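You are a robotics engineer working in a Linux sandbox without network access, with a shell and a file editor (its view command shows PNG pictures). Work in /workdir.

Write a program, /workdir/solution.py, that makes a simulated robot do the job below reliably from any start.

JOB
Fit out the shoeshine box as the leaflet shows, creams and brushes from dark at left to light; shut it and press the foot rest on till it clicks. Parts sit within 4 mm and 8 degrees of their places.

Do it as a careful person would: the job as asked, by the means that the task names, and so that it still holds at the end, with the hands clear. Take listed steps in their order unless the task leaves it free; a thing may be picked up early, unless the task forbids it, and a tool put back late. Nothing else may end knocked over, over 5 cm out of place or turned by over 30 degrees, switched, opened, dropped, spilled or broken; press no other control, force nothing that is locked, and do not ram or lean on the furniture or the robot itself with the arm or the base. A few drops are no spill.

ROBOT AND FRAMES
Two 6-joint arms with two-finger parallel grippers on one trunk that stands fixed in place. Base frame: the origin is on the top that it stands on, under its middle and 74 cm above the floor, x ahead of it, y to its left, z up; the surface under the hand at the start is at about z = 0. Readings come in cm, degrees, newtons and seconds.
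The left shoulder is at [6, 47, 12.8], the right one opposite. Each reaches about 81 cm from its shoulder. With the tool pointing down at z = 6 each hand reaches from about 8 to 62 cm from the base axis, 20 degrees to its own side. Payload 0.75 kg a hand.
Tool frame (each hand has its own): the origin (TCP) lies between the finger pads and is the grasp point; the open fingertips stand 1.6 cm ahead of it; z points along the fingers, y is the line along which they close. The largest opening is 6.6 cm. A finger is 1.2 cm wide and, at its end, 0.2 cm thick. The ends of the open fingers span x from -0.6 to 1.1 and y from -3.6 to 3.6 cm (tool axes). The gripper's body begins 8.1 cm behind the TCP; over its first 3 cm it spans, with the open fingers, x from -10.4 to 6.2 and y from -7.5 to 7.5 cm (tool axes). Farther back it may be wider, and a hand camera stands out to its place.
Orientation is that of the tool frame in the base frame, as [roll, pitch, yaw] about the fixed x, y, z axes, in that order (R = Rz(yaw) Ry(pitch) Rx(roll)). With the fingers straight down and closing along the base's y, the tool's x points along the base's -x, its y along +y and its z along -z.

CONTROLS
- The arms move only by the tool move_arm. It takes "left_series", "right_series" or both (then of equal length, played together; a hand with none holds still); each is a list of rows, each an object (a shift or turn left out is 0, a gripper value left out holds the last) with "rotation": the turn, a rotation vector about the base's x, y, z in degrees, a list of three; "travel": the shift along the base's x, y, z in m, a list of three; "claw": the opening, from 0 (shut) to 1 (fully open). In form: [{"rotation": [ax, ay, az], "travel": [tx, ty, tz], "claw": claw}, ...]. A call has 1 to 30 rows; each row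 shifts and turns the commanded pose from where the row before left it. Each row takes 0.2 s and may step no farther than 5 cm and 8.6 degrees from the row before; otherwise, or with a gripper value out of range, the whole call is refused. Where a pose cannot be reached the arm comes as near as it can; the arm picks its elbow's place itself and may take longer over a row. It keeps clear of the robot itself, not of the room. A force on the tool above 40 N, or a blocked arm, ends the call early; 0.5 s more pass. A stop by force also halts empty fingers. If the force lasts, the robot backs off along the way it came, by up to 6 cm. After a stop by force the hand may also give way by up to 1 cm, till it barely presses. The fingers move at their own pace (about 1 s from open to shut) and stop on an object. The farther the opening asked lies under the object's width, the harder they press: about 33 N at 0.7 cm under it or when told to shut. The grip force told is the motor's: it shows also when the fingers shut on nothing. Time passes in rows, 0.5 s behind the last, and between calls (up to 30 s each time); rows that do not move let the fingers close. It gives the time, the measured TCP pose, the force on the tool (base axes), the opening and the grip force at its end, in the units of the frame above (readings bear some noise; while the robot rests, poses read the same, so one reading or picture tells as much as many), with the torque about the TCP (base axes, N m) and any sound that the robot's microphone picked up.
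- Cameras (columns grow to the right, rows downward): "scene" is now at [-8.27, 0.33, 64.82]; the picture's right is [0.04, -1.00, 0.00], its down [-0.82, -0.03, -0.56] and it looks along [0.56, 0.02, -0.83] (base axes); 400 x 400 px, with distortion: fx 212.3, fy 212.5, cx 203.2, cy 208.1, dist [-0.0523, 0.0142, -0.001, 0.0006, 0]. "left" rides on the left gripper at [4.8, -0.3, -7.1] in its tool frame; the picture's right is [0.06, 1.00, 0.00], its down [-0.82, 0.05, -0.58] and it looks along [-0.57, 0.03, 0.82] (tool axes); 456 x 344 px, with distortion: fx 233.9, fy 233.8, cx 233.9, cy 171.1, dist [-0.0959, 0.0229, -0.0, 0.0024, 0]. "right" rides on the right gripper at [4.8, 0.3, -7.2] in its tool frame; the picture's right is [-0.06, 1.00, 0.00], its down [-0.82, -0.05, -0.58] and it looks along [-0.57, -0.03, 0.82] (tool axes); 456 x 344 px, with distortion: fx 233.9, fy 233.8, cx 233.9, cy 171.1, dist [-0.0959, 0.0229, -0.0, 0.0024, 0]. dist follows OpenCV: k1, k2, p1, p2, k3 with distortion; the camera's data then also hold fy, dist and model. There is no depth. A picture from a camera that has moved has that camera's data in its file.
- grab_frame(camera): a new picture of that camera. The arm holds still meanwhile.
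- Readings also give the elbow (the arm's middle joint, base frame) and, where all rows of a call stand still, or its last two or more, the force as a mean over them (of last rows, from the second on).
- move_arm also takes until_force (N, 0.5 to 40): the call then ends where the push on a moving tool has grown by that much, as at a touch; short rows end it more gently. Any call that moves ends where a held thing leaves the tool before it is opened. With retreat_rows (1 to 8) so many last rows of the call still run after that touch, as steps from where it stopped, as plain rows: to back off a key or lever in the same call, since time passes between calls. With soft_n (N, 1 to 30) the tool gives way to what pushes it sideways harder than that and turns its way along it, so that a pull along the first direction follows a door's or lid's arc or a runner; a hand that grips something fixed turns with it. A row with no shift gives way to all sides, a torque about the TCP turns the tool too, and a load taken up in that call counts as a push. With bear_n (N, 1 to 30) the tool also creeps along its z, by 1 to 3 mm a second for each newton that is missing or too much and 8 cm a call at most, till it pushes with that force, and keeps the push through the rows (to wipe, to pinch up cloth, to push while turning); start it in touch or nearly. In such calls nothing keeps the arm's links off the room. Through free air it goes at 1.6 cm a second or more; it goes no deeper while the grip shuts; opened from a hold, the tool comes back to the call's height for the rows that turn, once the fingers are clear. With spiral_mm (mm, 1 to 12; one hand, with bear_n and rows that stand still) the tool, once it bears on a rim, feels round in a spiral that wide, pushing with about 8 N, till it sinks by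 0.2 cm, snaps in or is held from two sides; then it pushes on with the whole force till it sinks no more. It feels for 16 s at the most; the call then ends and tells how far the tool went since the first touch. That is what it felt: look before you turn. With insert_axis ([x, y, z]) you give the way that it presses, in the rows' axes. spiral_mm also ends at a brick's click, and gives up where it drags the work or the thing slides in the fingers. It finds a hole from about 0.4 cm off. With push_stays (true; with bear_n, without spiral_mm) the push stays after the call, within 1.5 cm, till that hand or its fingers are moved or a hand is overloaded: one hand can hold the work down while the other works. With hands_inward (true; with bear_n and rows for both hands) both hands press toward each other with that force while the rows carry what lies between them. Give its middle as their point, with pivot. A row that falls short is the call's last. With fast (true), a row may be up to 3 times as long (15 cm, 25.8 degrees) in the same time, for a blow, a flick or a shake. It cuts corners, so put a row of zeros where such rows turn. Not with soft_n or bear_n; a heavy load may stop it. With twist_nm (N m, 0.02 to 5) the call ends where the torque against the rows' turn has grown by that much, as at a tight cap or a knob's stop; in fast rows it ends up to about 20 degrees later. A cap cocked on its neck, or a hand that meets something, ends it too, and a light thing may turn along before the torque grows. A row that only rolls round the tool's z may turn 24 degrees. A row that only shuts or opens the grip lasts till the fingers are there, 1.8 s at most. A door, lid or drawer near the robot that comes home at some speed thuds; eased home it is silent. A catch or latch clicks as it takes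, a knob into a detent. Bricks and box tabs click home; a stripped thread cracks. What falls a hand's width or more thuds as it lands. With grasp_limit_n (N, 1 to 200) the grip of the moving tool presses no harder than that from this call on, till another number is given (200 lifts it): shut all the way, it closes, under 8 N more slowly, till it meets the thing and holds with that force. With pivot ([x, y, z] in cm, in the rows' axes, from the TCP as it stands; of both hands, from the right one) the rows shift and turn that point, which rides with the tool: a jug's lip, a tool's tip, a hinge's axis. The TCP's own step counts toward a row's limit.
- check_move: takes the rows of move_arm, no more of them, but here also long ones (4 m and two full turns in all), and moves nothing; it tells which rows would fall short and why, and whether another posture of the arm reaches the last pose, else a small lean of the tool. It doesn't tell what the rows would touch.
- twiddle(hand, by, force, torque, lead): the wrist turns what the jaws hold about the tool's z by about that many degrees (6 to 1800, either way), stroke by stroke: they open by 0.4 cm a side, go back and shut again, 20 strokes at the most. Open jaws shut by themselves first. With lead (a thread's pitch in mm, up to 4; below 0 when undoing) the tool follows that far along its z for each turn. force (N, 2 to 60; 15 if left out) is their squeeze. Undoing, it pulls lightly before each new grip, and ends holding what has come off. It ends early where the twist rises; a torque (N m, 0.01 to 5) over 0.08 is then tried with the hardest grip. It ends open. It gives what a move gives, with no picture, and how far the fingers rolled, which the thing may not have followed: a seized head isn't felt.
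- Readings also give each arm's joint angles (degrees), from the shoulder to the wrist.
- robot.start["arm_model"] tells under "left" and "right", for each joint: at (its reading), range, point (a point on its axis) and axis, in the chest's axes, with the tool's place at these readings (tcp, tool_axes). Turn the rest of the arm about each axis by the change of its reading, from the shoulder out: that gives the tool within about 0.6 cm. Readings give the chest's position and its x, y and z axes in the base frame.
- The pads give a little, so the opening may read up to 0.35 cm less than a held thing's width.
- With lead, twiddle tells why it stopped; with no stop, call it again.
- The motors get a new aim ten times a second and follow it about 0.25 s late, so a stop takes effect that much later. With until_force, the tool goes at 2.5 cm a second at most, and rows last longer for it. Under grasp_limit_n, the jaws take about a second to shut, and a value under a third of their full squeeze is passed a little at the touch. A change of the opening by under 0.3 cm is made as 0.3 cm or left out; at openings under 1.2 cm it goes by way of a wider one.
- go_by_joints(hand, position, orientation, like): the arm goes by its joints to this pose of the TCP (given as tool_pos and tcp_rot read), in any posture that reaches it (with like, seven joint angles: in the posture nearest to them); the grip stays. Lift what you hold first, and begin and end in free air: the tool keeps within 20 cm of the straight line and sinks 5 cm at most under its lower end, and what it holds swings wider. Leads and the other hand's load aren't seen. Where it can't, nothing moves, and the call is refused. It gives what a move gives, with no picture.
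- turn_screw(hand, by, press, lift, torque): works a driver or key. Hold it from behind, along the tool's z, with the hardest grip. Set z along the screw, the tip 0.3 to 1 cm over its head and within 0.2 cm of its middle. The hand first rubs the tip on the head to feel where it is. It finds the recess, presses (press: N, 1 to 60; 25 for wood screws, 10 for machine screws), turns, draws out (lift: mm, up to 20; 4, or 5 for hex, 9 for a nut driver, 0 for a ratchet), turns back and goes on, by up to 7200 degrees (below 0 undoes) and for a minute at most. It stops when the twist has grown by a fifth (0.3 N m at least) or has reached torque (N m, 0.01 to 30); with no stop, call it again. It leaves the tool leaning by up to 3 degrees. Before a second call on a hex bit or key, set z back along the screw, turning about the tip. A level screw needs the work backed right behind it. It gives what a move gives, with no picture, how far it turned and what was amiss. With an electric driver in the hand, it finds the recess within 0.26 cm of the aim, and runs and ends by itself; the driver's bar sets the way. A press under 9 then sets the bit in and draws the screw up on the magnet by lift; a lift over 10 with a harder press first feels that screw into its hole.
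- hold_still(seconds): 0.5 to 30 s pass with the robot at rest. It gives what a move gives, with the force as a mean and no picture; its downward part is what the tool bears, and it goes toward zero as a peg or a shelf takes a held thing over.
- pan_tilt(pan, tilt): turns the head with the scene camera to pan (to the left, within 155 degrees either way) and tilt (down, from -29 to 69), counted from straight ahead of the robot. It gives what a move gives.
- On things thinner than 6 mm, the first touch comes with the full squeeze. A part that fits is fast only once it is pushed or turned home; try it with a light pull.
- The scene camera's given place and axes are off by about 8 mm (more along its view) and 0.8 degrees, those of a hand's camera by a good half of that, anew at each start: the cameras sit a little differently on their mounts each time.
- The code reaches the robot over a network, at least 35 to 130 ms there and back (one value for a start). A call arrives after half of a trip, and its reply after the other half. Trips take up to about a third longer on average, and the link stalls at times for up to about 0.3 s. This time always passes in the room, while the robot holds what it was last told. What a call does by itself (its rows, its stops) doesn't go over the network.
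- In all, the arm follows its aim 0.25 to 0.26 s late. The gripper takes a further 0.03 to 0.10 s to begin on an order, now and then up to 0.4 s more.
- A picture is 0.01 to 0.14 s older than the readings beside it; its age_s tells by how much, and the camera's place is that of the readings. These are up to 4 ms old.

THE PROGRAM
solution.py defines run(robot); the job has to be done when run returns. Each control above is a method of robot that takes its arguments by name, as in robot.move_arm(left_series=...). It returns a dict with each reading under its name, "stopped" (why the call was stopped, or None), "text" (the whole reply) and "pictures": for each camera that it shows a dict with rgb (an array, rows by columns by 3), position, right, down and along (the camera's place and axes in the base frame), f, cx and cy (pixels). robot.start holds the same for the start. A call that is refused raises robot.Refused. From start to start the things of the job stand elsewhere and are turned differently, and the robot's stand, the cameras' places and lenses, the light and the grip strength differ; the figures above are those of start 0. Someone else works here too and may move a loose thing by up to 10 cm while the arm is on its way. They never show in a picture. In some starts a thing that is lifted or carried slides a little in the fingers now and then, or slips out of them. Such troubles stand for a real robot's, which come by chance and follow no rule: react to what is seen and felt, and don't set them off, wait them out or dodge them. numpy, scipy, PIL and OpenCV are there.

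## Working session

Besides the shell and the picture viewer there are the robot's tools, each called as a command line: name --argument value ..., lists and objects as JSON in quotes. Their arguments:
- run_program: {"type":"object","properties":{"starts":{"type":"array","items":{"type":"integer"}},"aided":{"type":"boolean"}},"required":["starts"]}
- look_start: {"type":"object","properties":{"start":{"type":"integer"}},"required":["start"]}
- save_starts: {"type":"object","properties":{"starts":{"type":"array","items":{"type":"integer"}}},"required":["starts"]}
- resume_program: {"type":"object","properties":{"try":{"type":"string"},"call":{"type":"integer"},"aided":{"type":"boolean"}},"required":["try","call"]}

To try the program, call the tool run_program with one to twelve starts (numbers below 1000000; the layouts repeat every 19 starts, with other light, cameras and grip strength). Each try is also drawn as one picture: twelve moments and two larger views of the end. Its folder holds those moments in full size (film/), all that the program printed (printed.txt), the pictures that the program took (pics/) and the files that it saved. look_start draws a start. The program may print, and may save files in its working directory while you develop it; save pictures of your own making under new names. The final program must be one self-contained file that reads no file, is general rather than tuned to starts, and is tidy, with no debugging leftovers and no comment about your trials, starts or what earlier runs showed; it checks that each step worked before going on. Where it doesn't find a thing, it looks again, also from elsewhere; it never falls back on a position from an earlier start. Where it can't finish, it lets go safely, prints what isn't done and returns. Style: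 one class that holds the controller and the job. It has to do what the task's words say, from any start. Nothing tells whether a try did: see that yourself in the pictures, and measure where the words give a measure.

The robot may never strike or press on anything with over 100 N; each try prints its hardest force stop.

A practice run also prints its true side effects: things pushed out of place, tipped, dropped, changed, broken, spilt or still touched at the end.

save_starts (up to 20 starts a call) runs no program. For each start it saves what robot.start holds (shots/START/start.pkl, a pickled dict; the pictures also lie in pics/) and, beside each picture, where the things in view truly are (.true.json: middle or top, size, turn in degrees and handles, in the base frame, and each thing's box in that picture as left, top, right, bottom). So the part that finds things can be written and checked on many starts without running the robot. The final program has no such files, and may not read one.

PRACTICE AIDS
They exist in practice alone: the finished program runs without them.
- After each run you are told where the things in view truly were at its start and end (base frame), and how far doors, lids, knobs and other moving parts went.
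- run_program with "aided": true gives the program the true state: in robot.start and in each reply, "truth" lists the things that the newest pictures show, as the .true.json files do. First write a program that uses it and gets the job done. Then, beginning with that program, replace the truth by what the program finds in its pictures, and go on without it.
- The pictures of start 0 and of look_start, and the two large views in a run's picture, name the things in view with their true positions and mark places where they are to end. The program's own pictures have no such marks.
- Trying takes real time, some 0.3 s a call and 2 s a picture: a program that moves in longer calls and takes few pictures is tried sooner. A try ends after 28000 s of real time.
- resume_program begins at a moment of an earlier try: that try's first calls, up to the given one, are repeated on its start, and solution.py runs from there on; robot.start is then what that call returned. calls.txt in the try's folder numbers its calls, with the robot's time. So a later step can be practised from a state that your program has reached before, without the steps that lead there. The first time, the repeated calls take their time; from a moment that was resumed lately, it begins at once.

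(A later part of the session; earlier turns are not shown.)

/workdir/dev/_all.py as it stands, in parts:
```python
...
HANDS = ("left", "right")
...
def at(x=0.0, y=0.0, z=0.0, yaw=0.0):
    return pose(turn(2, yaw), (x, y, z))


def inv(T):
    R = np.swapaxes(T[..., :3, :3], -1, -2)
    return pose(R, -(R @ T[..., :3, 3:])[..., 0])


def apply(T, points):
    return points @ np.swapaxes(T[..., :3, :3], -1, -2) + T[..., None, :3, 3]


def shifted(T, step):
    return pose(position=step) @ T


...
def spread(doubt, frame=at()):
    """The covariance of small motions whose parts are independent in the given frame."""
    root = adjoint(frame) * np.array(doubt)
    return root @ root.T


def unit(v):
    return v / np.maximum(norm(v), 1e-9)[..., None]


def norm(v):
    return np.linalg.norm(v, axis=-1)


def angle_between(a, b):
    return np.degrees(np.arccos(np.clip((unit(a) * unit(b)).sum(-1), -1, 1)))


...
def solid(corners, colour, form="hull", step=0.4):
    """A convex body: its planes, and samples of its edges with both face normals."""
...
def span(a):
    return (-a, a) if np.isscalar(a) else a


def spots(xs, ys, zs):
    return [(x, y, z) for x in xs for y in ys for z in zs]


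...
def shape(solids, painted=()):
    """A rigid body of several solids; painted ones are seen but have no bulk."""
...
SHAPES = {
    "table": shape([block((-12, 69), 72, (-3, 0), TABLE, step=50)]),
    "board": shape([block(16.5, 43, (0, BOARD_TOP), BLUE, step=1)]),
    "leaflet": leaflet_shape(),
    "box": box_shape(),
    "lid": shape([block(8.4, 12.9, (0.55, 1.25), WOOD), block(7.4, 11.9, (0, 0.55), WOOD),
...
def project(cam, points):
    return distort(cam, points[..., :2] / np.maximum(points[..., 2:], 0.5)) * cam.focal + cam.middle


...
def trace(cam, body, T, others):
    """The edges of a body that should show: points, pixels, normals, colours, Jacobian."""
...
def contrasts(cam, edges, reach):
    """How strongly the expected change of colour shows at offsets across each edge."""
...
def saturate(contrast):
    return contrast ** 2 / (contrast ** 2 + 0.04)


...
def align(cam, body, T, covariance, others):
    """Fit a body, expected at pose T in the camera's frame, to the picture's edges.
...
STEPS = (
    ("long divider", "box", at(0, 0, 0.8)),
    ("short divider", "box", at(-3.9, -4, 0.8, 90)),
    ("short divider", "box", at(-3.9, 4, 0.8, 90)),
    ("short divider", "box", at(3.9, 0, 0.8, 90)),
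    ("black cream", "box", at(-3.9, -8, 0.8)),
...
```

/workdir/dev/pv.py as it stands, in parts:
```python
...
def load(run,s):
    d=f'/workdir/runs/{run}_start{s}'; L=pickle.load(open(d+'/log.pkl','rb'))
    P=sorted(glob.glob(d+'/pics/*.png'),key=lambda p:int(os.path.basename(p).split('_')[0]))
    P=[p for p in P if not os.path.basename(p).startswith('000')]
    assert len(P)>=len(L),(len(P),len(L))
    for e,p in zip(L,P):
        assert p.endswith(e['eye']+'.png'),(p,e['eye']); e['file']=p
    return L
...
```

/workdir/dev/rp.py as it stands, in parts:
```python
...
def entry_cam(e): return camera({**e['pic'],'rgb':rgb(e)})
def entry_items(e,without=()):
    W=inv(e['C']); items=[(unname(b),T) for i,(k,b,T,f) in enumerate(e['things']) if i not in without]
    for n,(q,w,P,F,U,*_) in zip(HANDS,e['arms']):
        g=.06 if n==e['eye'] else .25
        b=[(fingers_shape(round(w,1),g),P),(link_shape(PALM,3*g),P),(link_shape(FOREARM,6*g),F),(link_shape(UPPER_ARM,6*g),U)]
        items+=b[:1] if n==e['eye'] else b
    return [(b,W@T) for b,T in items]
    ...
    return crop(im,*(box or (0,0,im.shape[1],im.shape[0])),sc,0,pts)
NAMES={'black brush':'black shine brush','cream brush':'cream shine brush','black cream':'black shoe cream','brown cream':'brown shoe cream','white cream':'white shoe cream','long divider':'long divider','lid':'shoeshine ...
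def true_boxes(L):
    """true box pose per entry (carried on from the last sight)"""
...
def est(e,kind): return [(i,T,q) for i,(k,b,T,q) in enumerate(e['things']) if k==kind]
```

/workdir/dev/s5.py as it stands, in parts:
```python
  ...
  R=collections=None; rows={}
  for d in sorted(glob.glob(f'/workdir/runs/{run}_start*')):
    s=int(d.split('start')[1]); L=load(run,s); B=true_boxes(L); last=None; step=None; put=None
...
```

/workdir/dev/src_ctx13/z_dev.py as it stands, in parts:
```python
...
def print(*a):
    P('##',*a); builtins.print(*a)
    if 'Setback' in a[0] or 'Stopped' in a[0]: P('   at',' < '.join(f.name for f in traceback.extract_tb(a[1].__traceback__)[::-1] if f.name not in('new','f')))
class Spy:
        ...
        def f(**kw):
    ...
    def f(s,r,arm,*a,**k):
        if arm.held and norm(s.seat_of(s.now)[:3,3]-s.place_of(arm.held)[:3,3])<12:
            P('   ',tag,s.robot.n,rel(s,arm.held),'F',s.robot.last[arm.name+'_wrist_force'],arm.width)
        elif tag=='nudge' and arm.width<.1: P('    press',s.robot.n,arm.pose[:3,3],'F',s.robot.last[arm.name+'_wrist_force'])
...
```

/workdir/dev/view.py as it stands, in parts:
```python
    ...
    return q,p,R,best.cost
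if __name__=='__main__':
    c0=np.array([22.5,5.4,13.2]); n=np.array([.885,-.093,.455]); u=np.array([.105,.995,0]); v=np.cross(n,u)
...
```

View /workdir/pics/m.png

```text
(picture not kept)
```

```bash
cd /workdir && cat src/c_vision.py
```

```text
# ------------------------------------------------------------------ vision

# Log colours are handled as brightness and two opponent hues.
OPPONENT = np.array([(1 / 3, 1 / 3, 1 / 3), (0.9, 0, -0.9), (-0.6, 1.2, -0.6)], np.float32).T
DARK_OFFSET = 14
NEAR = 19  # pixels to a cm from which on a thing counts as near
GLOSS = 1.0  # how much brighter a black face may look where it mirrors a light
# For each colour: the mean of these three, their spread, and how the first hue changes
# with the brightness. The last row is for UNKNOWN.
COLOURS = np.array([
    (4.71, -0.26, 0.02, 0.25, 0.06, 0.025, -0.02),
    (5.13, 0.38, 0.11, 0.31, 0.11, 0.04, -0.35),
    (4.34, 0.66, -0.02, 0.47, 0.16, 0.04, -0.28),
    (4.70, 0.50, 0.12, 0.52, 0.10, 0.035, -0.28),
    (4.00, 0.09, 0.01, 0.52, 0.09, 0.03, -0.03),
    (4.70, 0.66, -0.05, 0.39, 0.14, 0.07, -0.55),
    (5.40, 0.02, 0.02, 0.22, 0.06, 0.025, -0.22),
    (5.33, 0.12, 0.05, 0.20, 0.06, 0.025, -0.43),
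    (3.80, 0.06, 0.01, 0.46, 0.08, 0.025, -0.05),
    (4.19, 1.20, -0.60, 0.30, 0.20, 0.12, -0.15),
    (4.60, 0.79, 0.13, 0.35, 0.10, 0.04, -0.20),
    (4.10, 1.20, 0.40, 0.50, 0.30, 0.22, -0.04),
    (5.04, 0.10, 0.03, 0.40, 0.08, 0.03, -0.15),
    (3.50, 0.80, -0.02, 0.55, 0.20, 0.06, -0.10),
    (3.67, 0.11, 0.03, 0.60, 0.10, 0.03, -0.02),
    (4.70, 0.25, 0.04, 0.70, 0.40, 0.12, 0.00)], np.float32)


def camera(picture):
    rgb = picture["rgb"].astype(np.float32) + DARK_OFFSET
    grey = rgb.mean(2)
    smooth = (cv2.GaussianBlur(grey, (0, 0), 0.5)[..., None]
              + cv2.GaussianBlur(rgb - grey[..., None], (0, 0), 0.9))
    axes = Rotation.from_matrix(np.c_[picture["right"], picture["down"], picture["along"]])
    return SimpleNamespace(
        image=np.maximum(smooth, 5), size=np.array(grey.shape[::-1]), tint=np.zeros(3),
        focal=np.array([picture["f"], picture.get("fy", picture["f"])]),
        middle=np.array([picture["cx"], picture["cy"]]),
        lens=np.array(picture.get("dist", np.zeros(5)), float),
        given=pose(axes.as_matrix(), picture["position"]))


def halved(cam):
    """The picture at half its resolution, for things so near that the models are too coarse."""
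    image = cv2.resize(cam.image, None, fx=0.5, fy=0.5, interpolation=cv2.INTER_AREA)
    return SimpleNamespace(image=image, size=cam.size // 2, focal=cam.focal / 2, middle=cam.middle / 2 - 0.25,
                           lens=cam.lens)


def distort(cam, m):
    k1, k2, p1, p2, k3 = cam.lens
    x, y = m[..., 0], m[..., 1]
    r2 = np.minimum(x * x + y * y, 4)
    radial = 1 + r2 * (k1 + r2 * (k2 + r2 * k3))
    return np.stack([x * radial + 2 * p1 * x * y + p2 * (r2 + 2 * x * x),
                     y * radial + 2 * p2 * x * y + p1 * (r2 + 2 * y * y)], -1)


def project(cam, points):
    return distort(cam, points[..., :2] / np.maximum(points[..., 2:], 0.5)) * cam.focal + cam.middle


def rays(cam, pixels):
    m = wanted = (pixels - cam.middle) / cam.focal
    for _ in range(5):
        m = m + wanted - distort(cam, m)
    return unit(np.c_[m, np.ones(len(m))])


def in_picture(cam, points, margin=3):
    pixels = project(cam, points)
    return (points[..., 2] > 2) & ((pixels > margin) & (pixels < cam.size - 1 - margin)).all(-1)


def cast(items, directions):
    """Distance, colour and normal where rays first meet a list of (shape, pose)."""
    depth = np.full(len(directions), 1e3)
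    colour, normal = np.full(len(directions), UNKNOWN), np.zeros((len(directions), 3))
    for body, T in items:
        eye, R = inv(T)[:3, 3], T[:3, :3]
        among = rays_near(directions, apply(T, body.centre)[0], norm(body.half))
        local = directions[among] @ R
        for part in body.seen if len(among) else ():
            near = rays_near(local, part.centre - eye, part.radius)
            if not len(near):
                continue
            rate = local[near] @ part.planes[:, :3].T + 1e-12
            t = -(part.planes[:, :3] @ eye + part.planes[:, 3]) / rate
            entries = np.where(rate < 0, t, -1e9)
            first, index = entries.max(1), among[near]
            hit = (first > 0) & (first < np.where(rate > 0, t, 1e9).min(1)) & (first < depth[index])
            index = index[hit]
            depth[index], colour[index] = first[hit], part.colour
            normal[index] = part.planes[entries[hit].argmax(1), :3] @ R.T
    return depth, colour, normal


def rays_near(directions, centre, radius):
    along = directions @ centre
    return np.nonzero((centre @ centre - along ** 2 < radius ** 2) & (along > -radius))[0]


def trace(cam, body, T, others):
    """The edges of a body that should show: points, pixels, normals, colours, Jacobian."""
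    point, direction, face_a, face_b = np.swapaxes(body.samples, 0, 1)
    to_eye = inv(T)[:3, 3] - point
    a, b = (face_a * to_eye).sum(1), (face_b * to_eye).sum(1)
    crease = (a > 0) & (b > 0) & ((face_a * face_b).sum(1) < 0.6)
    keep = ((a * b < 0) | crease) & in_picture(cam, apply(T, point))
    point, direction = point[keep], direction[keep]
    seen = apply(T, point)
    pixel = project(cam, seen)
    rates = np.stack([project(cam, apply(T, point + 0.01 * e)) - pixel for e in np.eye(3)], -1) * 100
    tangent = np.einsum("nij,nj->ni", rates, direction)
    normal = unit(tangent)[:, ::-1] * (-1, 1)
    sides = rays(cam, np.r_[pixel - 0.3 * normal, pixel + 0.3 * normal])
    depth, colour, facing = (v.reshape(2, len(pixel), *v.shape[1:])
                             for v in cast([(body, T), *others], sides))
    shows = ((colour[0] != colour[1]) | ((facing[0] * facing[1]).sum(1) < 0.8)
             | (np.abs(depth[0] - depth[1]) > 0.6))
    nearer, farther = np.sort(depth, 0) - norm(seen)
    slack = 0.15 + 0.005 * norm(seen)
    keep = (shows & (farther > -slack) & (nearer < slack) & (nearer > -slack - 0.6 * (a * b < 0)[keep])
            & (norm(tangent) > 0.25 * cam.focal[0] / norm(seen)))
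    if body.seen[0].colour != ROBOT:
        colour[(colour == ROBOT) & (depth > norm(seen) + 3)] = UNKNOWN
        keep &= (colour != ROBOT).all(0)
    slope = np.einsum("nij,ni->nj", rates, normal)
    return SimpleNamespace(pixel=pixel[keep], normal=normal[keep], colour=colour[:, keep],
                           length=norm(tangent[keep]),
                           jacobian=np.c_[slope, np.radians(np.cross(point, slope))][keep])


def contrasts(cam, edges, reach):
    """How strongly the expected change of colour shows at offsets across each edge."""
    offsets = np.arange(-reach - 1, reach + 1.01, 0.5)
    profile = 0
    for aside in (-1.2, 0, 1.2):
        start = edges.pixel + aside * edges.normal[:, ::-1] * (1, -1)
        p = (start[:, None] + offsets[:, None] * edges.normal[:, None]).astype(np.float32)
        profile += cv2.remap(cam.image, p[..., 0], p[..., 1], cv2.INTER_LINEAR,
                             borderMode=cv2.BORDER_REPLICATE) / 3
    profile = (np.log(profile) if reach > 5 else profile / profile.mean(1, keepdims=True)) @ OPPONENT
    change = 0.5 * (profile[:, 4:] - profile[:, :-4]) + profile[:, 3:-1] - profile[:, 1:-3]
    a, b = edges.colour
    expected, size = COLOURS[b, :3] - COLOURS[a, :3], norm(change)
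    known = (a != UNKNOWN) & (b != UNKNOWN) & (norm(expected) > 0.38)
    shining = expected + np.outer(1 * (b == BLACK) - (a == BLACK), (GLOSS, 0, 0))
    match = np.einsum("nok,snk->sno", change, unit(np.array([expected, shining]))).max(0)
    contrast = np.where(known[:, None], 0.8 * np.maximum(match, 0) + 0.2 * size * (match > -0.3 * size), size)
    return offsets[2:-2], contrast, np.where(known, 1.0, 0.6) * np.minimum(edges.length * 0.1, 1)


def saturate(contrast):
    return contrast ** 2 / (contrast ** 2 + 0.04)


def search(J, offsets, contrast, weight, rounds=5, tries=1200):
    """Cross-entropy search for the best fit, with a unit Gaussian prior."""
    gain = saturate(contrast)
    gain = ((gain - 0.7 * gain.mean(1, keepdims=True)) * weight[:, None]).astype(np.float32)
    random, mean, spread = np.random.default_rng(0), np.zeros(6), np.eye(6)
    for _ in range(rounds):
        u = np.r_[[mean], random.multivariate_normal(mean, spread, tries)]
        blur = max(1.0, 0.5 * np.sqrt(((J @ spread) * J).sum(1).mean()))
        index = np.clip(np.round((u @ J.T - offsets[0]) * 2).astype(int), 0, len(offsets) - 1)
        score = cv2.GaussianBlur(gain, (0, 0), blur, sigmaY=0.01)[np.arange(len(J)), index].sum(1)
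        best = u[np.argsort(0.15 * (u ** 2).sum(1) - 100 * score / (weight.sum() + 10))[:tries // 25]]
        mean, spread = best.mean(0), 1.3 * np.cov(best.T) + 1e-6 * np.eye(6)
    return mean


def refine(J, offsets, contrast, weight, u, widths):
    """Robust least squares onto the nearest contrast peaks; gives the data's information."""
    a, b, c = contrast[:, :-2], contrast[:, 1:-1], contrast[:, 2:]
    is_peak = (b > a) & (b >= c)
    order = np.argsort(-b * is_peak, 1)[:, :5]
    place = offsets[1:-1] + 0.25 * (a - c) / np.minimum(a - 2 * b + c, -1e-6) * is_peak
    place, height = (np.take_along_axis(v, order, 1) for v in (place, saturate(b * is_peak)))
    step = np.zeros(6)
    for width in widths:
        share = height * np.exp(-0.5 * ((place - (J @ step)[:, None]) / width) ** 2)
        share *= (weight / (3 * width ** 2) / (share.sum(1) + 0.15))[:, None]
        information = (J.T * share.sum(1)) @ J
        step = np.linalg.solve(information + np.eye(6), J.T @ (share * place).sum(1) - u)
    found = (height * np.exp(-0.5 * (place - (J @ step)[:, None]) ** 2)).max(1)
    return u + step, information, found


def darkness(cam, body, T):
    """How much darker the picture is just inside a body's outline than just outside it."""
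    edges = trace(cam, body, T, [])
    outward = 2.0 * (edges.colour[1] == UNKNOWN) - 2.0 * (edges.colour[0] == UNKNOWN)
    outer, inner = (cam.image[tuple(np.round(edges.pixel + side[:, None] * edges.normal).astype(int).T[::-1])].mean(1)
                    for side in (outward, -outward))
    return np.log(outer / inner).sum() / (np.count_nonzero(outward) + 1)


def learnt(covariance, H, root, u, information):
    """The change of a state and its new covariance after a fit of the motion root @ u, whose slopes are H."""
    gain = covariance @ H.T @ np.linalg.inv(root).T
    return gain @ u, covariance - gain @ (np.eye(6) - np.linalg.inv(np.eye(6) + information)) @ gain.T


def align(cam, body, T, covariance, others):
    """Fit a body, expected at pose T in the camera's frame, to the picture's edges.

    The result's small motion is root @ u, where u has a unit Gaussian prior."""
    values, vectors = np.linalg.eigh(covariance)
    root, u = vectors * np.sqrt(np.maximum(values, 1e-10)), np.zeros(6)
    edges = trace(cam, body, T, others)
    if len(edges.pixel) < 12:
        return None
    if np.median(edges.length) > NEAR and body.seen[0].colour != ROBOT:
        return align(halved(cam), body, T, covariance, others)
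    J = edges.jacobian @ root
    doubt = np.percentile(norm(J), 80)
    if doubt > 1.5:
        u = search(J, *contrasts(cam, edges, int(min(3 * doubt + 4, 40))))
    for reach, widths in ((6, (2.2, 2.2, 1.6, 1.6, 1.2)), (4, (1.5, 1.2, 1, 0.8, 0.8, 0.8)))[int(doubt < 0.7):]:
        if u.any():
            edges = trace(cam, body, T @ motion(root @ u), others)
        if len(edges.pixel) < 12:
            return None
        offsets, contrast, weight = contrasts(cam, edges, reach)
        u, information, found = refine(edges.jacobian @ root, offsets, contrast, weight, u, widths)
    return SimpleNamespace(root=root, u=u, information=information, pose=T @ motion(root @ u),
                           quality=found @ weight / weight.sum(), amount=weight.sum())
```

```bash
cd /workdir/dev && cat pv.py; ls ../runs/027_start70/ ../runs/026_start70 | head -50; ls ../runs/027_start70/pics | wc -l;  ls ../runs/026_start70/pics | wc -l; ls ../runs/025_start60/pics | wc -l; python3 - <<'EOF'
import pickle
L=pickle.load(open('/workdir/runs/031_start81/log.pkl','rb'))
e=[e for e in L if e['n']==516][0]
for t in e['truth']: print(t)
EOF
```

```text
# helpers to pair log entries with pictures
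import pickle,glob,os,re,numpy as np
from PIL import Image
def load(run,s):
    d=f'/workdir/runs/{run}_start{s}'; L=pickle.load(open(d+'/log.pkl','rb'))
    P=sorted(glob.glob(d+'/pics/*.png'),key=lambda p:int(os.path.basename(p).split('_')[0]))
    P=[p for p in P if not os.path.basename(p).startswith('000')]
    assert len(P)>=len(L),(len(P),len(L))
    for e,p in zip(L,P):
        assert p.endswith(e['eye']+'.png'),(p,e['eye']); e['file']=p
    return L
def rgb(e): return np.array(Image.open(e['file']).convert('RGB'))
../runs/026_start70:
calls.txt
ckpt166.pkl
ckpt208.pkl
ckpt23.pkl
ckpt262.pkl
ckpt334.pkl
ckpt346.pkl
ckpt359.pkl
ckpt404.pkl
ckpt43.pkl
ckpt432.pkl
ckpt46.pkl
ckpt479.pkl
ckpt516.pkl
ckpt526.pkl
ckpt540.pkl
ckpt566.pkl
ckpt622.pkl
ckpt658.pkl
ckpt695.pkl
ckpt89.pkl
dev.txt
film.png
log.pkl
moves.pkl
printed.txt
solution.py

../runs/027_start70/:
calls.txt
ckpt156.pkl
ckpt199.pkl
ckpt24.pkl
ckpt246.pkl
ckpt304.pkl
ckpt308.pkl
ckpt321.pkl
ckpt325.pkl
ckpt342.pkl
ckpt346.pkl
ckpt364.pkl
ckpt368.pkl
ckpt382.pkl
ckpt387.pkl
ckpt400.pkl
ckpt404.pkl
ckpt490.pkl
ckpt517.pkl
ckpt546.pkl
652
0
0
{'name': 'long divider', 'centre': [46.7, -0.8, 3.7], 'size': [23.8, 2.0, 4.0], 'yaw': 90.0, 'tilt': 0, 'foot_top_z': [1.7, 5.7]}
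{'name': 'short divider', 'centre': [42.9, 3.3, 3.7], 'size': [0.6, 7.0, 4.0], 'yaw': 90.0, 'tilt': 0, 'foot_top_z': [1.7, 5.7]}
{'name': 'short divider', 'centre': [42.9, -4.7, 3.7], 'size': [0.6, 7.0, 4.0], 'yaw': 89.0, 'tilt': 0, 'foot_top_z': [1.7, 5.7]}
{'name': 'short divider', 'centre': [50.6, -0.7, 3.7], 'size': [0.6, 7.0, 4.0], 'yaw': 89.0, 'tilt': 0, 'foot_top_z': [1.7, 5.7]}
{'name': 'black shoe cream', 'centre': [42.7, -8.7, 4.3], 'size': [4.7, 4.7, 5.2], 'yaw': -60.0, 'tilt': 0, 'foot_top_z': [1.7, 6.9]}
{'name': 'brown shoe cream', 'centre': [42.9, -0.6, 4.3], 'size': [4.7, 4.7, 5.2], 'yaw': -110.0, 'tilt': 0, 'foot_top_z': [1.7, 6.9]}
{'name': 'white shoe cream', 'centre': [43.0, 7.2, 4.3], 'size': [4.7, 4.7, 5.2], 'yaw': 67.0, 'tilt': 0, 'foot_top_z': [1.7, 6.9]}
{'name': 'black shine brush', 'centre': [50.5, -6.5, 5.6], 'size': [10.0, 4.0, 3.4], 'yaw': 90.0, 'tilt': 7, 'foot_top_z': [3.6, 7.6]}
{'name': 'cream shine brush', 'centre': [56.0, 37.5, 2.6], 'size': [10.0, 4.0, 3.4], 'yaw': 90.0, 'tilt': 0, 'foot_top_z': [0.9, 4.3]}
{'name': 'round dauber', 'centre': [56.5, 21.0, 5.5], 'size': [2.5, 2.5, 9.1], 'yaw': 90.0, 'tilt': 0, 'foot_top_z': [0.9, 10.0]}
{'name': 'round dauber', 'centre': [56.5, 27.0, 5.5], 'size': [2.5, 2.5, 9.1], 'yaw': 90.0, 'tilt': 0, 'foot_top_z': [0.9, 10.0]}
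{'name': 'shoe horn', 'centre': [39.0, 39.0, 6.2], 'size': [0.4, 3.0, 10.5], 'yaw': 90.0, 'tilt': 0, 'foot_top_z': [0.9, 11.4]}
{'name': 'shoeshine lid', 'centre': [50.5, -29.8, 3.7], 'size': [25.8, 16.8, 5.5], 'yaw': 180.0, 'tilt': 0, 'foot_top_z': [0.9, 6.4]}
{'name': 'foot rest', 'centre': [63.3, 23.1, 2.3], 'size': [11.3, 5.2, 2.7], 'yaw': 90.0, 'tilt': 0, 'foot_top_z': [0.9, 3.6]}
{'name': 'shoeshine box', 'centre': [46.8, -0.4, 4.6], 'size': [32.4, 16.8, 7.4], 'yaw': 90.0, 'tilt': 0, 'foot_top_z': [0.9, 8.3]}
{'name': 'blue work board', 'centre': [50.5, 4.0, 1.6], 'size': [86.0, 33.0, 3.1], 'yaw': 90.0, 'tilt': 0, 'foot_top_z': [0.0, 3.1]}ls: cannot access '../runs/026_start70/pics': No such file or directory
ls: cannot access '../runs/025_start60/pics': No such file or directory
```

```bash
cd /workdir/dev && cat > b4.py <<'EOF'
# data set of brush views with true poses
from rp import *
def views(kind,runs=('027','031'),where='held'):
    st=[k for k,_,_ in STEPS].index(kind)
    for run in runs:
      for d in sorted(glob.glob(f'/workdir/runs/{run}_start*')):
        s=int(d.split('start')[1]); L=load(run,s); Bs=true_boxes(L)
        for e,B in zip(L,Bs):
            if e['step']!=st or e['eye']=='scene' or not est(e,kind) or not est(e,'box'): continue
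            t=[t for t in e['truth'] or [] if t['name']==NAMES[kind]]
            if not t: continue
            t=t[0]; S=B@STEPS[st][2]; tr=apply(inv(S),np.array(t['centre']))[0]-SHAPES[kind].centre
            if norm(tr[:2])>2 or tr[2]>10 or (tr[2]>.3)!=(where=='held'): continue
            i,T,q=est(e,kind)[0]; c=apply(est(e,'box')[0][1]@inv(B),np.array(t['centre']))[0]
            if abs(angle_between(T[:3,2],Z)-t['tilt'])>2: continue
            holder=e['arms'][HANDS.index(e['eye'])][1]<6.3
            yield SimpleNamespace(run=run,s=s,e=e,i=i,T=shifted(T,c-apply(T,SHAPES[kind].centre)[0]),est=T,holder=holder,h=tr[2])
if __name__=='__main__':
  for kind in ('black brush','cream brush'):
    G={}
    for v in views(kind):
        cam=entry_cam(v.e); T=inv(v.e['C'])@v.T; body=SHAPES[kind]; others=entry_items(v.e,[v.i])
        ed=trace(cam,body,T,others)
        if len(ed.pixel)<12: continue
        P=body.samples[:,0]; px=project(cam,apply(T,P)); k=np.argmin(norm(ed.pixel[:,None]-px[None]),1); p=P[k]; d=body.samples[k,1]
        c=project(cam,apply(T,p*(.97,.97,1)+(0,0,1)*(.03*(body.centre[2]-p[:,2:]))))
        out=np.sign(((ed.pixel-c)*ed.normal).sum(1)); scale=cam.focal[0]/norm(apply(T,p))
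        off,con,w=contrasts(cam,ed,10)
        for j in range(len(p)):
            g=('holder' if v.holder else 'watch','bristle' if p[j,2]<1.76 else 'back',('along','across','vert')[int(np.argmax(np.abs(d[j][[1,0,2]])))], 'low' if p[j,2]<.1 or 1.76<p[j,2]<2.3 else 'mid' if p[j,2]<2.9 else 'top', '+' if (p[j,1] if abs(d[j][1])<.7 else p[j,0])>0 else '-')
            x=off*out[j]/scale[j]; o=np.argsort(x); G.setdefault(g,[]).append(np.interp(np.arange(-.5,.51,.05),x[o],saturate(con[j])[o],left=np.nan,right=np.nan))
    print(kind)
    for g,r in sorted(G.items()):
        if len(r)>40: m=np.nanmean(r,0); print('%-40s %4d'%(' '.join(g),len(r)),' '.join('%2d'%(x*100) if x==x else ' .' for x in m),' peak %.2f'%(np.nanargmax(m)*.05-.5))
EOF
python3 b4.py 2>&1 | grep -v Warn
```

```text
  if len(r)>40: m=np.nanmean(r,0); print('%-40s %4d'%(' '.join(g),len(r)),' '.join('%2d'%(x*100) if x==x else ' .' for x in m),' peak %.2f'%(np.nanargmax(m)*.05-.5))
black brush
holder back across top -                  510  1  2  3  7 19 38 50 49 44 54 63 50 29 17 16 16 16 16 16 13 13  peak 0.00
holder back along top +                   613  0  0  9 41 51 50 40 35 43 51 68 63 47 30 18 11 10  9 10  3  4  peak 0.00
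holder back along top -                   721 37 24 18 36 35 32 38 50 61 60 52 35 19 18 20 21 23 24 15 11 13  peak -0.10
holder back vert top -                     41 20 14  7 12 17 26 34 47 52 46 34 19 10  5  6  5  4  5  9  7  3  peak -0.10
watch back across low +                   336  9  7  8 10 13 17 23 35 48 60 65 64 53 40 30 27 27 27 26 24 25  peak 0.00
watch back across top -                   229 12 11 11 11 12 17 28 42 56 67 75 77 66 47 27 14 10 10 10 10 11  peak 0.05
watch back along low -                    601 15 13 12 12 12 16 26 34 41 50 54 61 61 52 42 34 30 29 31 34 37  peak 0.05
watch back along top +                    801 12 12 12 14 17 21 29 39 51 65 74 71 57 36 22 17 17 17 16 16 16  peak 0.00
watch back vert low +                      48 10  8  8  9 16 28 41 51 67 73 67 46 27 13  5  3  3  4  7  8 10  peak -0.05
watch back vert mid +                      98 14 13 13 15 19 30 45 58 71 76 68 44 25 12  6  4  4  4  5  5  5  peak -0.05
watch back vert top +                      49 17 18 20 22 27 38 52 67 77 73 57 35 20 10  7  7  7  7  8  8  8  peak -0.10
watch bristle across low +                303 30 32 35 38 46 60 72 75 68 52 35 24 21 20 19 17 16 15 14 14 13  peak -0.15
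watch bristle along low -                1159 17 19 21 27 35 46 56 62 66 67 60 49 38 28 23 20 18 17 18 19 19  peak -0.05
watch bristle vert mid +                  346 45 48 50 51 56 58 54 48 44 38 30 26 27 30 30 26 26 29 33 34 32  peak -0.25
watch bristle vert mid -                   89 36 46 51 54 60 67 68 64 51 39 31 26 21 17 14 13 13 12 11 11 11  peak -0.20
cream brush
holder back across low +                  382  .  .  6  6  7  5  2  3 11 27 48 46 30 15 12 12 14 17 10  .  .  peak 0.00
holder back across top -                  467  0  0  0  0  0  0  3 15 44 74 87 82 65 38 18 11 10 10 10 10 11  peak 0.00
holder back along top +                   939  0  0  1  2  3  4  4 10 33 64 81 70 39 18  8  6  5  6  6  6  6  peak 0.00
holder back along top -                   975  1  2  4  7  9 10 13 24 43 63 73 55 27 13 13 13 12 12 12 15 16  peak 0.00
holder back vert low +                     56  .  .  5  6  3  2  2 10 41 74 70 42 16  7  3  4  2  2  1  .  .  peak -0.05
holder back vert mid +                    170  .  .  2  3  4  2  3 10 41 67 60 31 14  6  5  5  5  4  0  .  .  peak -0.05
holder back vert top -                     93  1  2  2  3  5  7 15 35 62 80 84 73 49 24 11  4  3  3  4  4  3  peak 0.00
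holder bristle across low +               263  . 11 10  8 11 21 36 46 42 26 10  4  2  1  1  2  2  2  2  3  .  peak -0.15
holder bristle vert mid +                 233  .  1  6  7 14 25 45 61 60 42 25 18 10  7  4  3  3  3  4  3  .  peak -0.15
watch back across low -                   443 16 19 21 23 23 23 24 34 51 66 73 71 64 54 40 24 14 10  8  8  9  peak 0.00
watch back across top +                    93  4  4  3  2  2  3  9 23 45 65 78 81 77 69 59 41 21 12  9  9  8  peak 0.05
watch back along low -                    911 13 11  9  8 10 18 31 46 61 72 75 65 46 27 14 10 10 11 14 18 21  peak 0.00
watch back along top +                    679  1  1  1  1  1  3  8 21 42 62 74 77 70 56 39 23 11  8  6  6  6  peak 0.05
watch back vert low -                      44 13 10  7  4  3  6 17 37 58 66 65 55 44 39 30 23 18 13 10  8 10  peak -0.05
watch back vert mid -                      88 15 18 21 24 28 33 42 56 67 75 76 72 62 44 23 11  9  9  9 10 10  peak 0.00
watch bristle across low -                378 26 29 33 42 53 64 72 73 67 53 34 18 10  7  5  5  5  5  6  6  6  peak -0.15
watch bristle along low -                1036 16 15 14 14 14 20 32 49 63 71 72 65 51 32 18 13 12 12 12 12 13  peak 0.00
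watch bristle vert mid +                  117 30 28 35 47 59 69 71 67 59 52 41 33 28 23 19 15 11 10  9  9  9  peak -0.20
watch bristle vert mid -                  277 30 27 29 35 38 40 44 48 50 48 48 48 50 48 41 33 28 25 23 22 21  peak 0.10
```

```bash
cd /workdir/dev && cat > b5.py <<'EOF'
from b4 import *
def variant(colour,bristles,hx,hy,cut,r=.45,top=3.4,L=5,W=2):
    bulges = r * unit(np.array(spots(*[(-1, 0, 1)] * 3)))
    back = (np.array(spots((r-W, W-r), (r-L, L-r), (1.77+r, top-r)))[:, None] + bulges).reshape(-1, 3)
    tufts=spots(span(hx),span(hy-cut),(0,1.77))+spots(span(hx-cut),span(hy),(0,1.77))
    return shape([solid(back, colour, "block"), solid(tufts,bristles,"block")])
for kind,cols in (('black brush',(BLACK,BLACK)),('cream brush',(CREAM,PALE))):
  for where in ('held','seated'):
    V=list(views(kind,where=where))
    for v in V: v.cam=entry_cam(v.e); v.others=entry_items(v.e,[v.i])
    for args in ((1.63,4.7,0),(1.63,4.53,0),(1.6,4.53,.18),(1.63,4.5,.25),(1.57,4.45,.25)):
        body=variant(*cols,*args); R={True:[],False:[]}
        for v in V:
            C=v.e['C']; f=align(v.cam,body,inv(C)@v.T,spread([.2,.2,.2 if where=='held' else .02,1,1,1],at(*body.centre)),v.others)
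            if f and f.amount>8: R[v.holder].append(np.r_[(apply(C@f.pose,body.centre)-apply(v.T,body.centre))[0],f.quality])
        print(kind,where,args,*['%s %d %s %s'%('holder' if h else 'watch',len(r),np.mean(r,0),np.std(r,0)[:3]) for h,r in R.items() if r],flush=True)
EOF
python3 b5.py
```

```text
black brush held (1.63, 4.7, 0) holder 51 [ 0.05  0.   -0.04  0.82] [0.05 0.09 0.04] watch 52 [ 0.08 -0.13 -0.01  0.65] [0.13 0.11 0.08]
black brush held (1.63, 4.53, 0) holder 51 [ 0.05  0.01 -0.04  0.82] [0.05 0.07 0.04] watch 52 [ 0.08 -0.09 -0.01  0.67] [0.12 0.09 0.08]
black brush held (1.6, 4.53, 0.18) holder 51 [ 0.05  0.01 -0.04  0.82] [0.05 0.07 0.04] watch 52 [ 0.03 -0.05  0.    0.69] [0.11 0.08 0.07]
black brush held (1.63, 4.5, 0.25) holder 51 [ 0.05  0.01 -0.04  0.82] [0.05 0.07 0.04] watch 52 [ 0.06 -0.05 -0.01  0.67] [0.12 0.09 0.08]
black brush held (1.57, 4.45, 0.25) holder 51 [ 0.05  0.01 -0.04  0.82] [0.05 0.07 0.04] watch 52 [-0.   -0.02  0.01  0.68] [0.11 0.08 0.08]
black brush seated (1.63, 4.7, 0) holder 17 [0.01 0.07 0.   0.75] [0.05 0.06 0.  ] watch 26 [-0.03 -0.    0.    0.73] [0.07 0.03 0.  ]
black brush seated (1.63, 4.53, 0) holder 17 [0.01 0.07 0.   0.75] [0.05 0.06 0.  ] watch 26 [-0.03 -0.    0.    0.73] [0.07 0.03 0.  ]
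black brush seated (1.6, 4.53, 0.18) holder 17 [0.01 0.07 0.   0.75] [0.05 0.06 0.  ] watch 26 [-0.03 -0.01  0.    0.73] [0.07 0.03 0.  ]
black brush seated (1.63, 4.5, 0.25) holder 17 [0.01 0.07 0.   0.75] [0.05 0.06 0.  ] watch 26 [-0.03 -0.01  0.    0.73] [0.07 0.03 0.  ]
black brush seated (1.57, 4.45, 0.25) holder 17 [0.01 0.07 0.   0.75] [0.05 0.06 0.  ] watch 26 [-0.04 -0.    0.    0.73] [0.07 0.03 0.  ]
cream brush held (1.63, 4.7, 0) holder 51 [ 0.02 -0.06 -0.07  0.72] [0.04 0.05 0.05] watch 51 [ 0.06  0.06 -0.01  0.68] [0.08 0.07 0.05]
cream brush held (1.63, 4.53, 0) holder 51 [ 0.02 -0.04 -0.05  0.77] [0.04 0.05 0.03] watch 51 [ 0.07  0.02 -0.01  0.71] [0.06 0.05 0.03]
cream brush held (1.6, 4.53, 0.18) holder 51 [ 0.01 -0.02 -0.03  0.74] [0.04 0.06 0.05] watch 51 [0.   0.01 0.02 0.74] [0.06 0.05 0.03]
cream brush held (1.63, 4.5, 0.25) holder 51 [ 0.01 -0.02 -0.02  0.75] [0.05 0.08 0.08] watch 51 [0.01 0.01 0.02 0.72] [0.07 0.05 0.04]
cream brush held (1.57, 4.45, 0.25) holder 51 [ 0.   -0.02 -0.02  0.74] [0.06 0.09 0.09] watch 51 [-0.03 -0.01  0.03  0.71] [0.07 0.05 0.04]
cream brush seated (1.63, 4.7, 0) holder 17 [-0.01 -0.   -0.    0.91] [0.04 0.05 0.  ] watch 54 [ 0.03  0.03 -0.    0.8 ] [0.06 0.04 0.  ]
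cream brush seated (1.63, 4.53, 0) holder 17 [-0.01 -0.   -0.    0.91] [0.04 0.07 0.  ] watch 54 [0.03 0.03 0.   0.8 ] [0.06 0.04 0.  ]
cream brush seated (1.6, 4.53, 0.18) holder 17 [-0.01 -0.   -0.    0.91] [0.04 0.06 0.  ] watch 54 [0.03 0.03 0.   0.8 ] [0.06 0.04 0.  ]
cream brush seated (1.63, 4.5, 0.25) holder 17 [-0.01 -0.   -0.    0.91] [0.04 0.06 0.  ] watch 54 [0.03 0.03 0.   0.8 ] [0.06 0.04 0.  ]
cream brush seated (1.57, 4.45, 0.25) holder 17 [-0.01  0.   -0.    0.92] [0.04 0.05 0.  ] watch 54 [0.03 0.03 0.   0.8 ] [0.05 0.04 0.  ]
```

```bash
cd /workdir/dev && cat lib.py && sed -n 300,356p ../src/f_job.py && sed -n 400,480p ../src/f_job.py
```

```text
import sys,pickle,json,time,glob,os
_src=''.join(open(f).read() for f in sorted(glob.glob('/workdir/src/[a-y]_*.py')))
open('/workdir/dev/_all.py','w').write(_src)
exec(compile(_src,'/workdir/dev/_all.py','exec'))
from zoom import crop
from mont import mont
np.set_printoptions(precision=2,suppress=True,linewidth=220)
def start(s): return pickle.load(open(f'/workdir/shots/{s}/start.pkl','rb'))
def truth(s): return json.load(open(f'/workdir/shots/{s}/pics/000_scene.true.json'))['things']
LAYOUT=[('table',0,0,0,0),('board',50.5,3.85,0,0),('box',47,-.5,.9,0),('lid',50.5,-29.8,.9,90),('long divider',63,-1,.9,0),('short divider',39,21,.9,90),('short divider',39,26,.9,90),('short divider',39,31,.9,90),('black cream',49,30.5,.9,0),('brown cream',49,38.5,.9,0),('white cream',49,22.5,.9,0),('black brush',63.2,37.5,.9,0),('cream brush',56,37.5,.9,0),('dauber',56.5,21,.9,0),('dauber',56.5,27,.9,0),('shoe horn',39,39,.9,0),('foot rest',63.3,23.1,.9,0)]
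def leaflet(s):
    t=[t for t in truth(s) if 'leaflet' in t['name']][0]; return at(*t['centre'][:2],0,t['yaw']-90)
def layout(s): return [(k,at(*v)) for k,*v in LAYOUT]+[('leaflet',leaflet(s))]
def draw(rgb,fits,box=None,sc=1):
    pts=[]
    for f in fits:
        if f is not None: e=f.edges; pts+=[(e.pixel[e.found>0.4],(0,255,0)),(e.pixel[e.found<=0.4],(255,0,255))]
    return crop(rgb,*(box or (0,0,rgb.shape[1],rgb.shape[0])),sc,0,pts)
        rest = fit.rest @ flip
        tilt = 0.08 if rest[2, 2] > 0.999 else 2
        self.reset(thing, None, rest, lying(thing.body, rest, (4, 4, tilt / 4, tilt, tilt, 15)))
        H, slack = self.relative_slopes(thing, eye), 0.1 + 0.015 * norm(thing.body.half)
        root = np.linalg.cholesky(H @ self.covariance @ H.T + spread([slack] * 3 + [1.5] * 3, at(*thing.body.centre)))
        error = twist(inv(rest) @ fit.place @ flip)
        self.update(H, root, np.linalg.solve(root, error), 1e3 * np.eye(6))

    def ground(self, kinds):
        """A function for the height of the topmost of these things under points."""
        floors = [(t.body.solids[0], self.place_of(t)) for t in self.things if t.kind in kinds]

        def heights(points, margin):
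            levels = np.full(len(points), -np.inf)
            for floor, T in floors:
                over = (np.abs(apply(inv(T), points) - floor.centre)[:, :2] < floor.half[:2] + margin).all(1)
                levels[over] = np.maximum(levels[over], T[2, 3] + floor.centre[2] + floor.half[2])
            return levels
        return heights

    def sought(self, kind):
        """The body, the attitudes and the ground with which a missing thing is searched for."""
        if kind in ("board", "leaflet") or kind == "box" and self.surveyed:
            return SHAPES[kind], at()[None], self.ground(["table"] + ["board"] * (kind == "box"))
        if self.surveyed:
            return SHAPES[kind], rests_of(kind), self.ground(("table", "board", "box", "lid"))
        body = shape(SHAPES[kind].solids + STANDS[kind].solids) if kind in STANDS else SHAPES[kind]
        return body, at()[None], self.ground(["board"])

    def spot(self, cam, eye, kinds):
        """Search a picture for missing things; the best explanations are taken first."""
        while kinds := [kind for kind in kinds if kind in self.missing()]:
            seen = sight(cam, self.place_of(eye), self.scenery(eye))
            wants = {kind: self.sought(kind) for kind in kinds}
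            fits = {kind: find(seen, *wants[kind]) for kind in kinds}
            kinds = sorted((k for k in kinds if convincing(fits[k], k)), key=lambda k: -fits[k].score)
            for kind in kinds:
                body, fit = wants[kind][0], fits[kind]
                if kind == kinds[0] or evidence(cam, body, fit.pose, self.scenery(eye)).gain > 0.7 * fit.seen.gain:
                    self.adopt(eye, self.add_thing(kind, body, LAID_OUT, np.zeros((6, 6))), fit)

    def spot_again(self, pictures, eye):
        """Search the latest pictures together for missing things; gives a place worth another look, if any."""
        while self.missing():
            sights = [sight(cam, view, seen_from(view, self.bodies() + robot)) for cam, view, robot in pictures]
            fits = [(fit, kind) for kind in self.missing()
                    if (fit := find_together(sights, *self.sought(kind))) and fit.promising]
            if not fits:
                break
            fit, kind = max(fits, key=lambda each: each[0].score)
            if not fit.sure or fit.views < 3:
                return apply(fit.place, SHAPES[kind].centre)[0]
            thing = self.add_thing(kind, SHAPES[kind], LAID_OUT, np.zeros((6, 6)))
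            self.adopt(eye, thing, fit)
            thing.sure = True
        return None

        self.park(arm.other)
        self.set_opening(arm, WIDEST)
        self.travel(arm, solve(arm, tool))
        return self.look(arm.eye, last, keen=True), arm.eye

    def overview(self):
        """Find the large things with the head's camera, turning the head if need be."""
        for thing in [thing for thing in self.things if thing.kind == "leaflet" and not thing.sure]:
            self.forget(thing)
        for pan, tilt in 2 * GAZES:
            if not set(LARGE[:2]) & set(self.missing()):
                return
            self.robot.pan_tilt(pan=pan, tilt=tilt)
            cam = self.look(self.head)
            for kind in LARGE:
                if kind == "board" or "board" not in self.missing():
                    self.spot(cam, self.head, [kind])
            for thing in self.things[:0:-1]:
                self.measure(cam, self.head, thing)
                thing.sure |= thing.kind in LARGE[:2]
        raise RuntimeError("the board or the leaflet is not to be seen")

    def search_points(self):
        """Where to look for missing things: near the last sight first, then all over the board."""
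        board = self.place_of(self.thing("board"))[:3, 3]
        points = [board + (x, y, 2) for x, y in ((0, 27), (0, -24), (3, 0), (9, 22), (9, -8), (-8, 25), (-8, -5))]
        if self.last_seen is not None:
            near = self.last_seen * (1, 1, 0) + np.array([(0, 0, 2), (0, 10, 2), (0, -10, 2), (9, 0, 2), (-9, 0, 2)])
            points = [*near, *points, *(board + (x, y, 0) for x in (-20, 10) for y in (-42, -15, 15, 45))]
        return points

    def take_stock(self):
        """Look around until all things are found, and each is borne out by further pictures."""
        self.overview()
        points, pictures, hint, hints = self.search_points(), [], None, 0
        for count in range(2 * len(points) + 12):
            self.overview()
            self.moved.clear()
            if not self.in_doubt():
                return
            unsure = [thing for thing in self.things if not thing.sure and thing.kind in self.in_doubt()]
            doubted = unsure[0] if unsure and (count >= 3 or self.surveyed or not self.missing()) else None
            if doubted:
                target = apply(self.place_of(doubted), doubted.body.centre)[0]
            elif hint is not None and hints < 4:
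                target, hints = hint, hints + 1
            else:
                target, points, hints = points[0], points[1:] + points[:1], 0
            cam, eye = self.go_and_see(target, doubted)
            if doubted and not doubted.sure:
                doubted.misses += 1
                if doubted.misses > (2 if doubted.quality else 0):
                    self.forget(doubted)
                    points = self.search_points() if self.surveyed else points
            if self.surveyed:
                pictures = pictures[-3:] + [(cam, self.place_of(eye), self.robot_in_view(eye))]
                hint = self.spot_again(pictures, eye)
            else:
                misfits = [thing.kind for thing in self.things if thing.quality == 0 and thing.kind != "leaflet"]
                if (len(misfits) > 2 or "box" in misfits) and self.setbacks < SETBACKS / 2:
                    raise RuntimeError("the pictures do not agree on: " + ", ".join(misfits))
                if eye.parent:
                    self.check_mount(eye.parent, cam)
                self.spot(cam, eye, list(WANTED))
        raise RuntimeError("not found: " + ", ".join(self.in_doubt()))

    def survey(self):
        """Find everything for the first time; from then on a stand is a thing of its own."""
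        self.clear_filter()
        for arm in self.arms:
            self.check_mount(arm, arm.lens)
        self.take_stock()
        for thing in [thing for thing in self.things if thing.kind in STANDS]:
            thing.body = SHAPES[thing.kind]
            self.add_thing("stand", STANDS[thing.kind], thing.local, spread((0.15, 0.15, 0.02, 0.1, 0.1, 0.5)))
        self.surveyed, self.setbacks = True, 0

    def check_scene(self):
        if self.in_doubt():
            raise RuntimeError("not where it was: " + ", ".join(self.in_doubt()))
```

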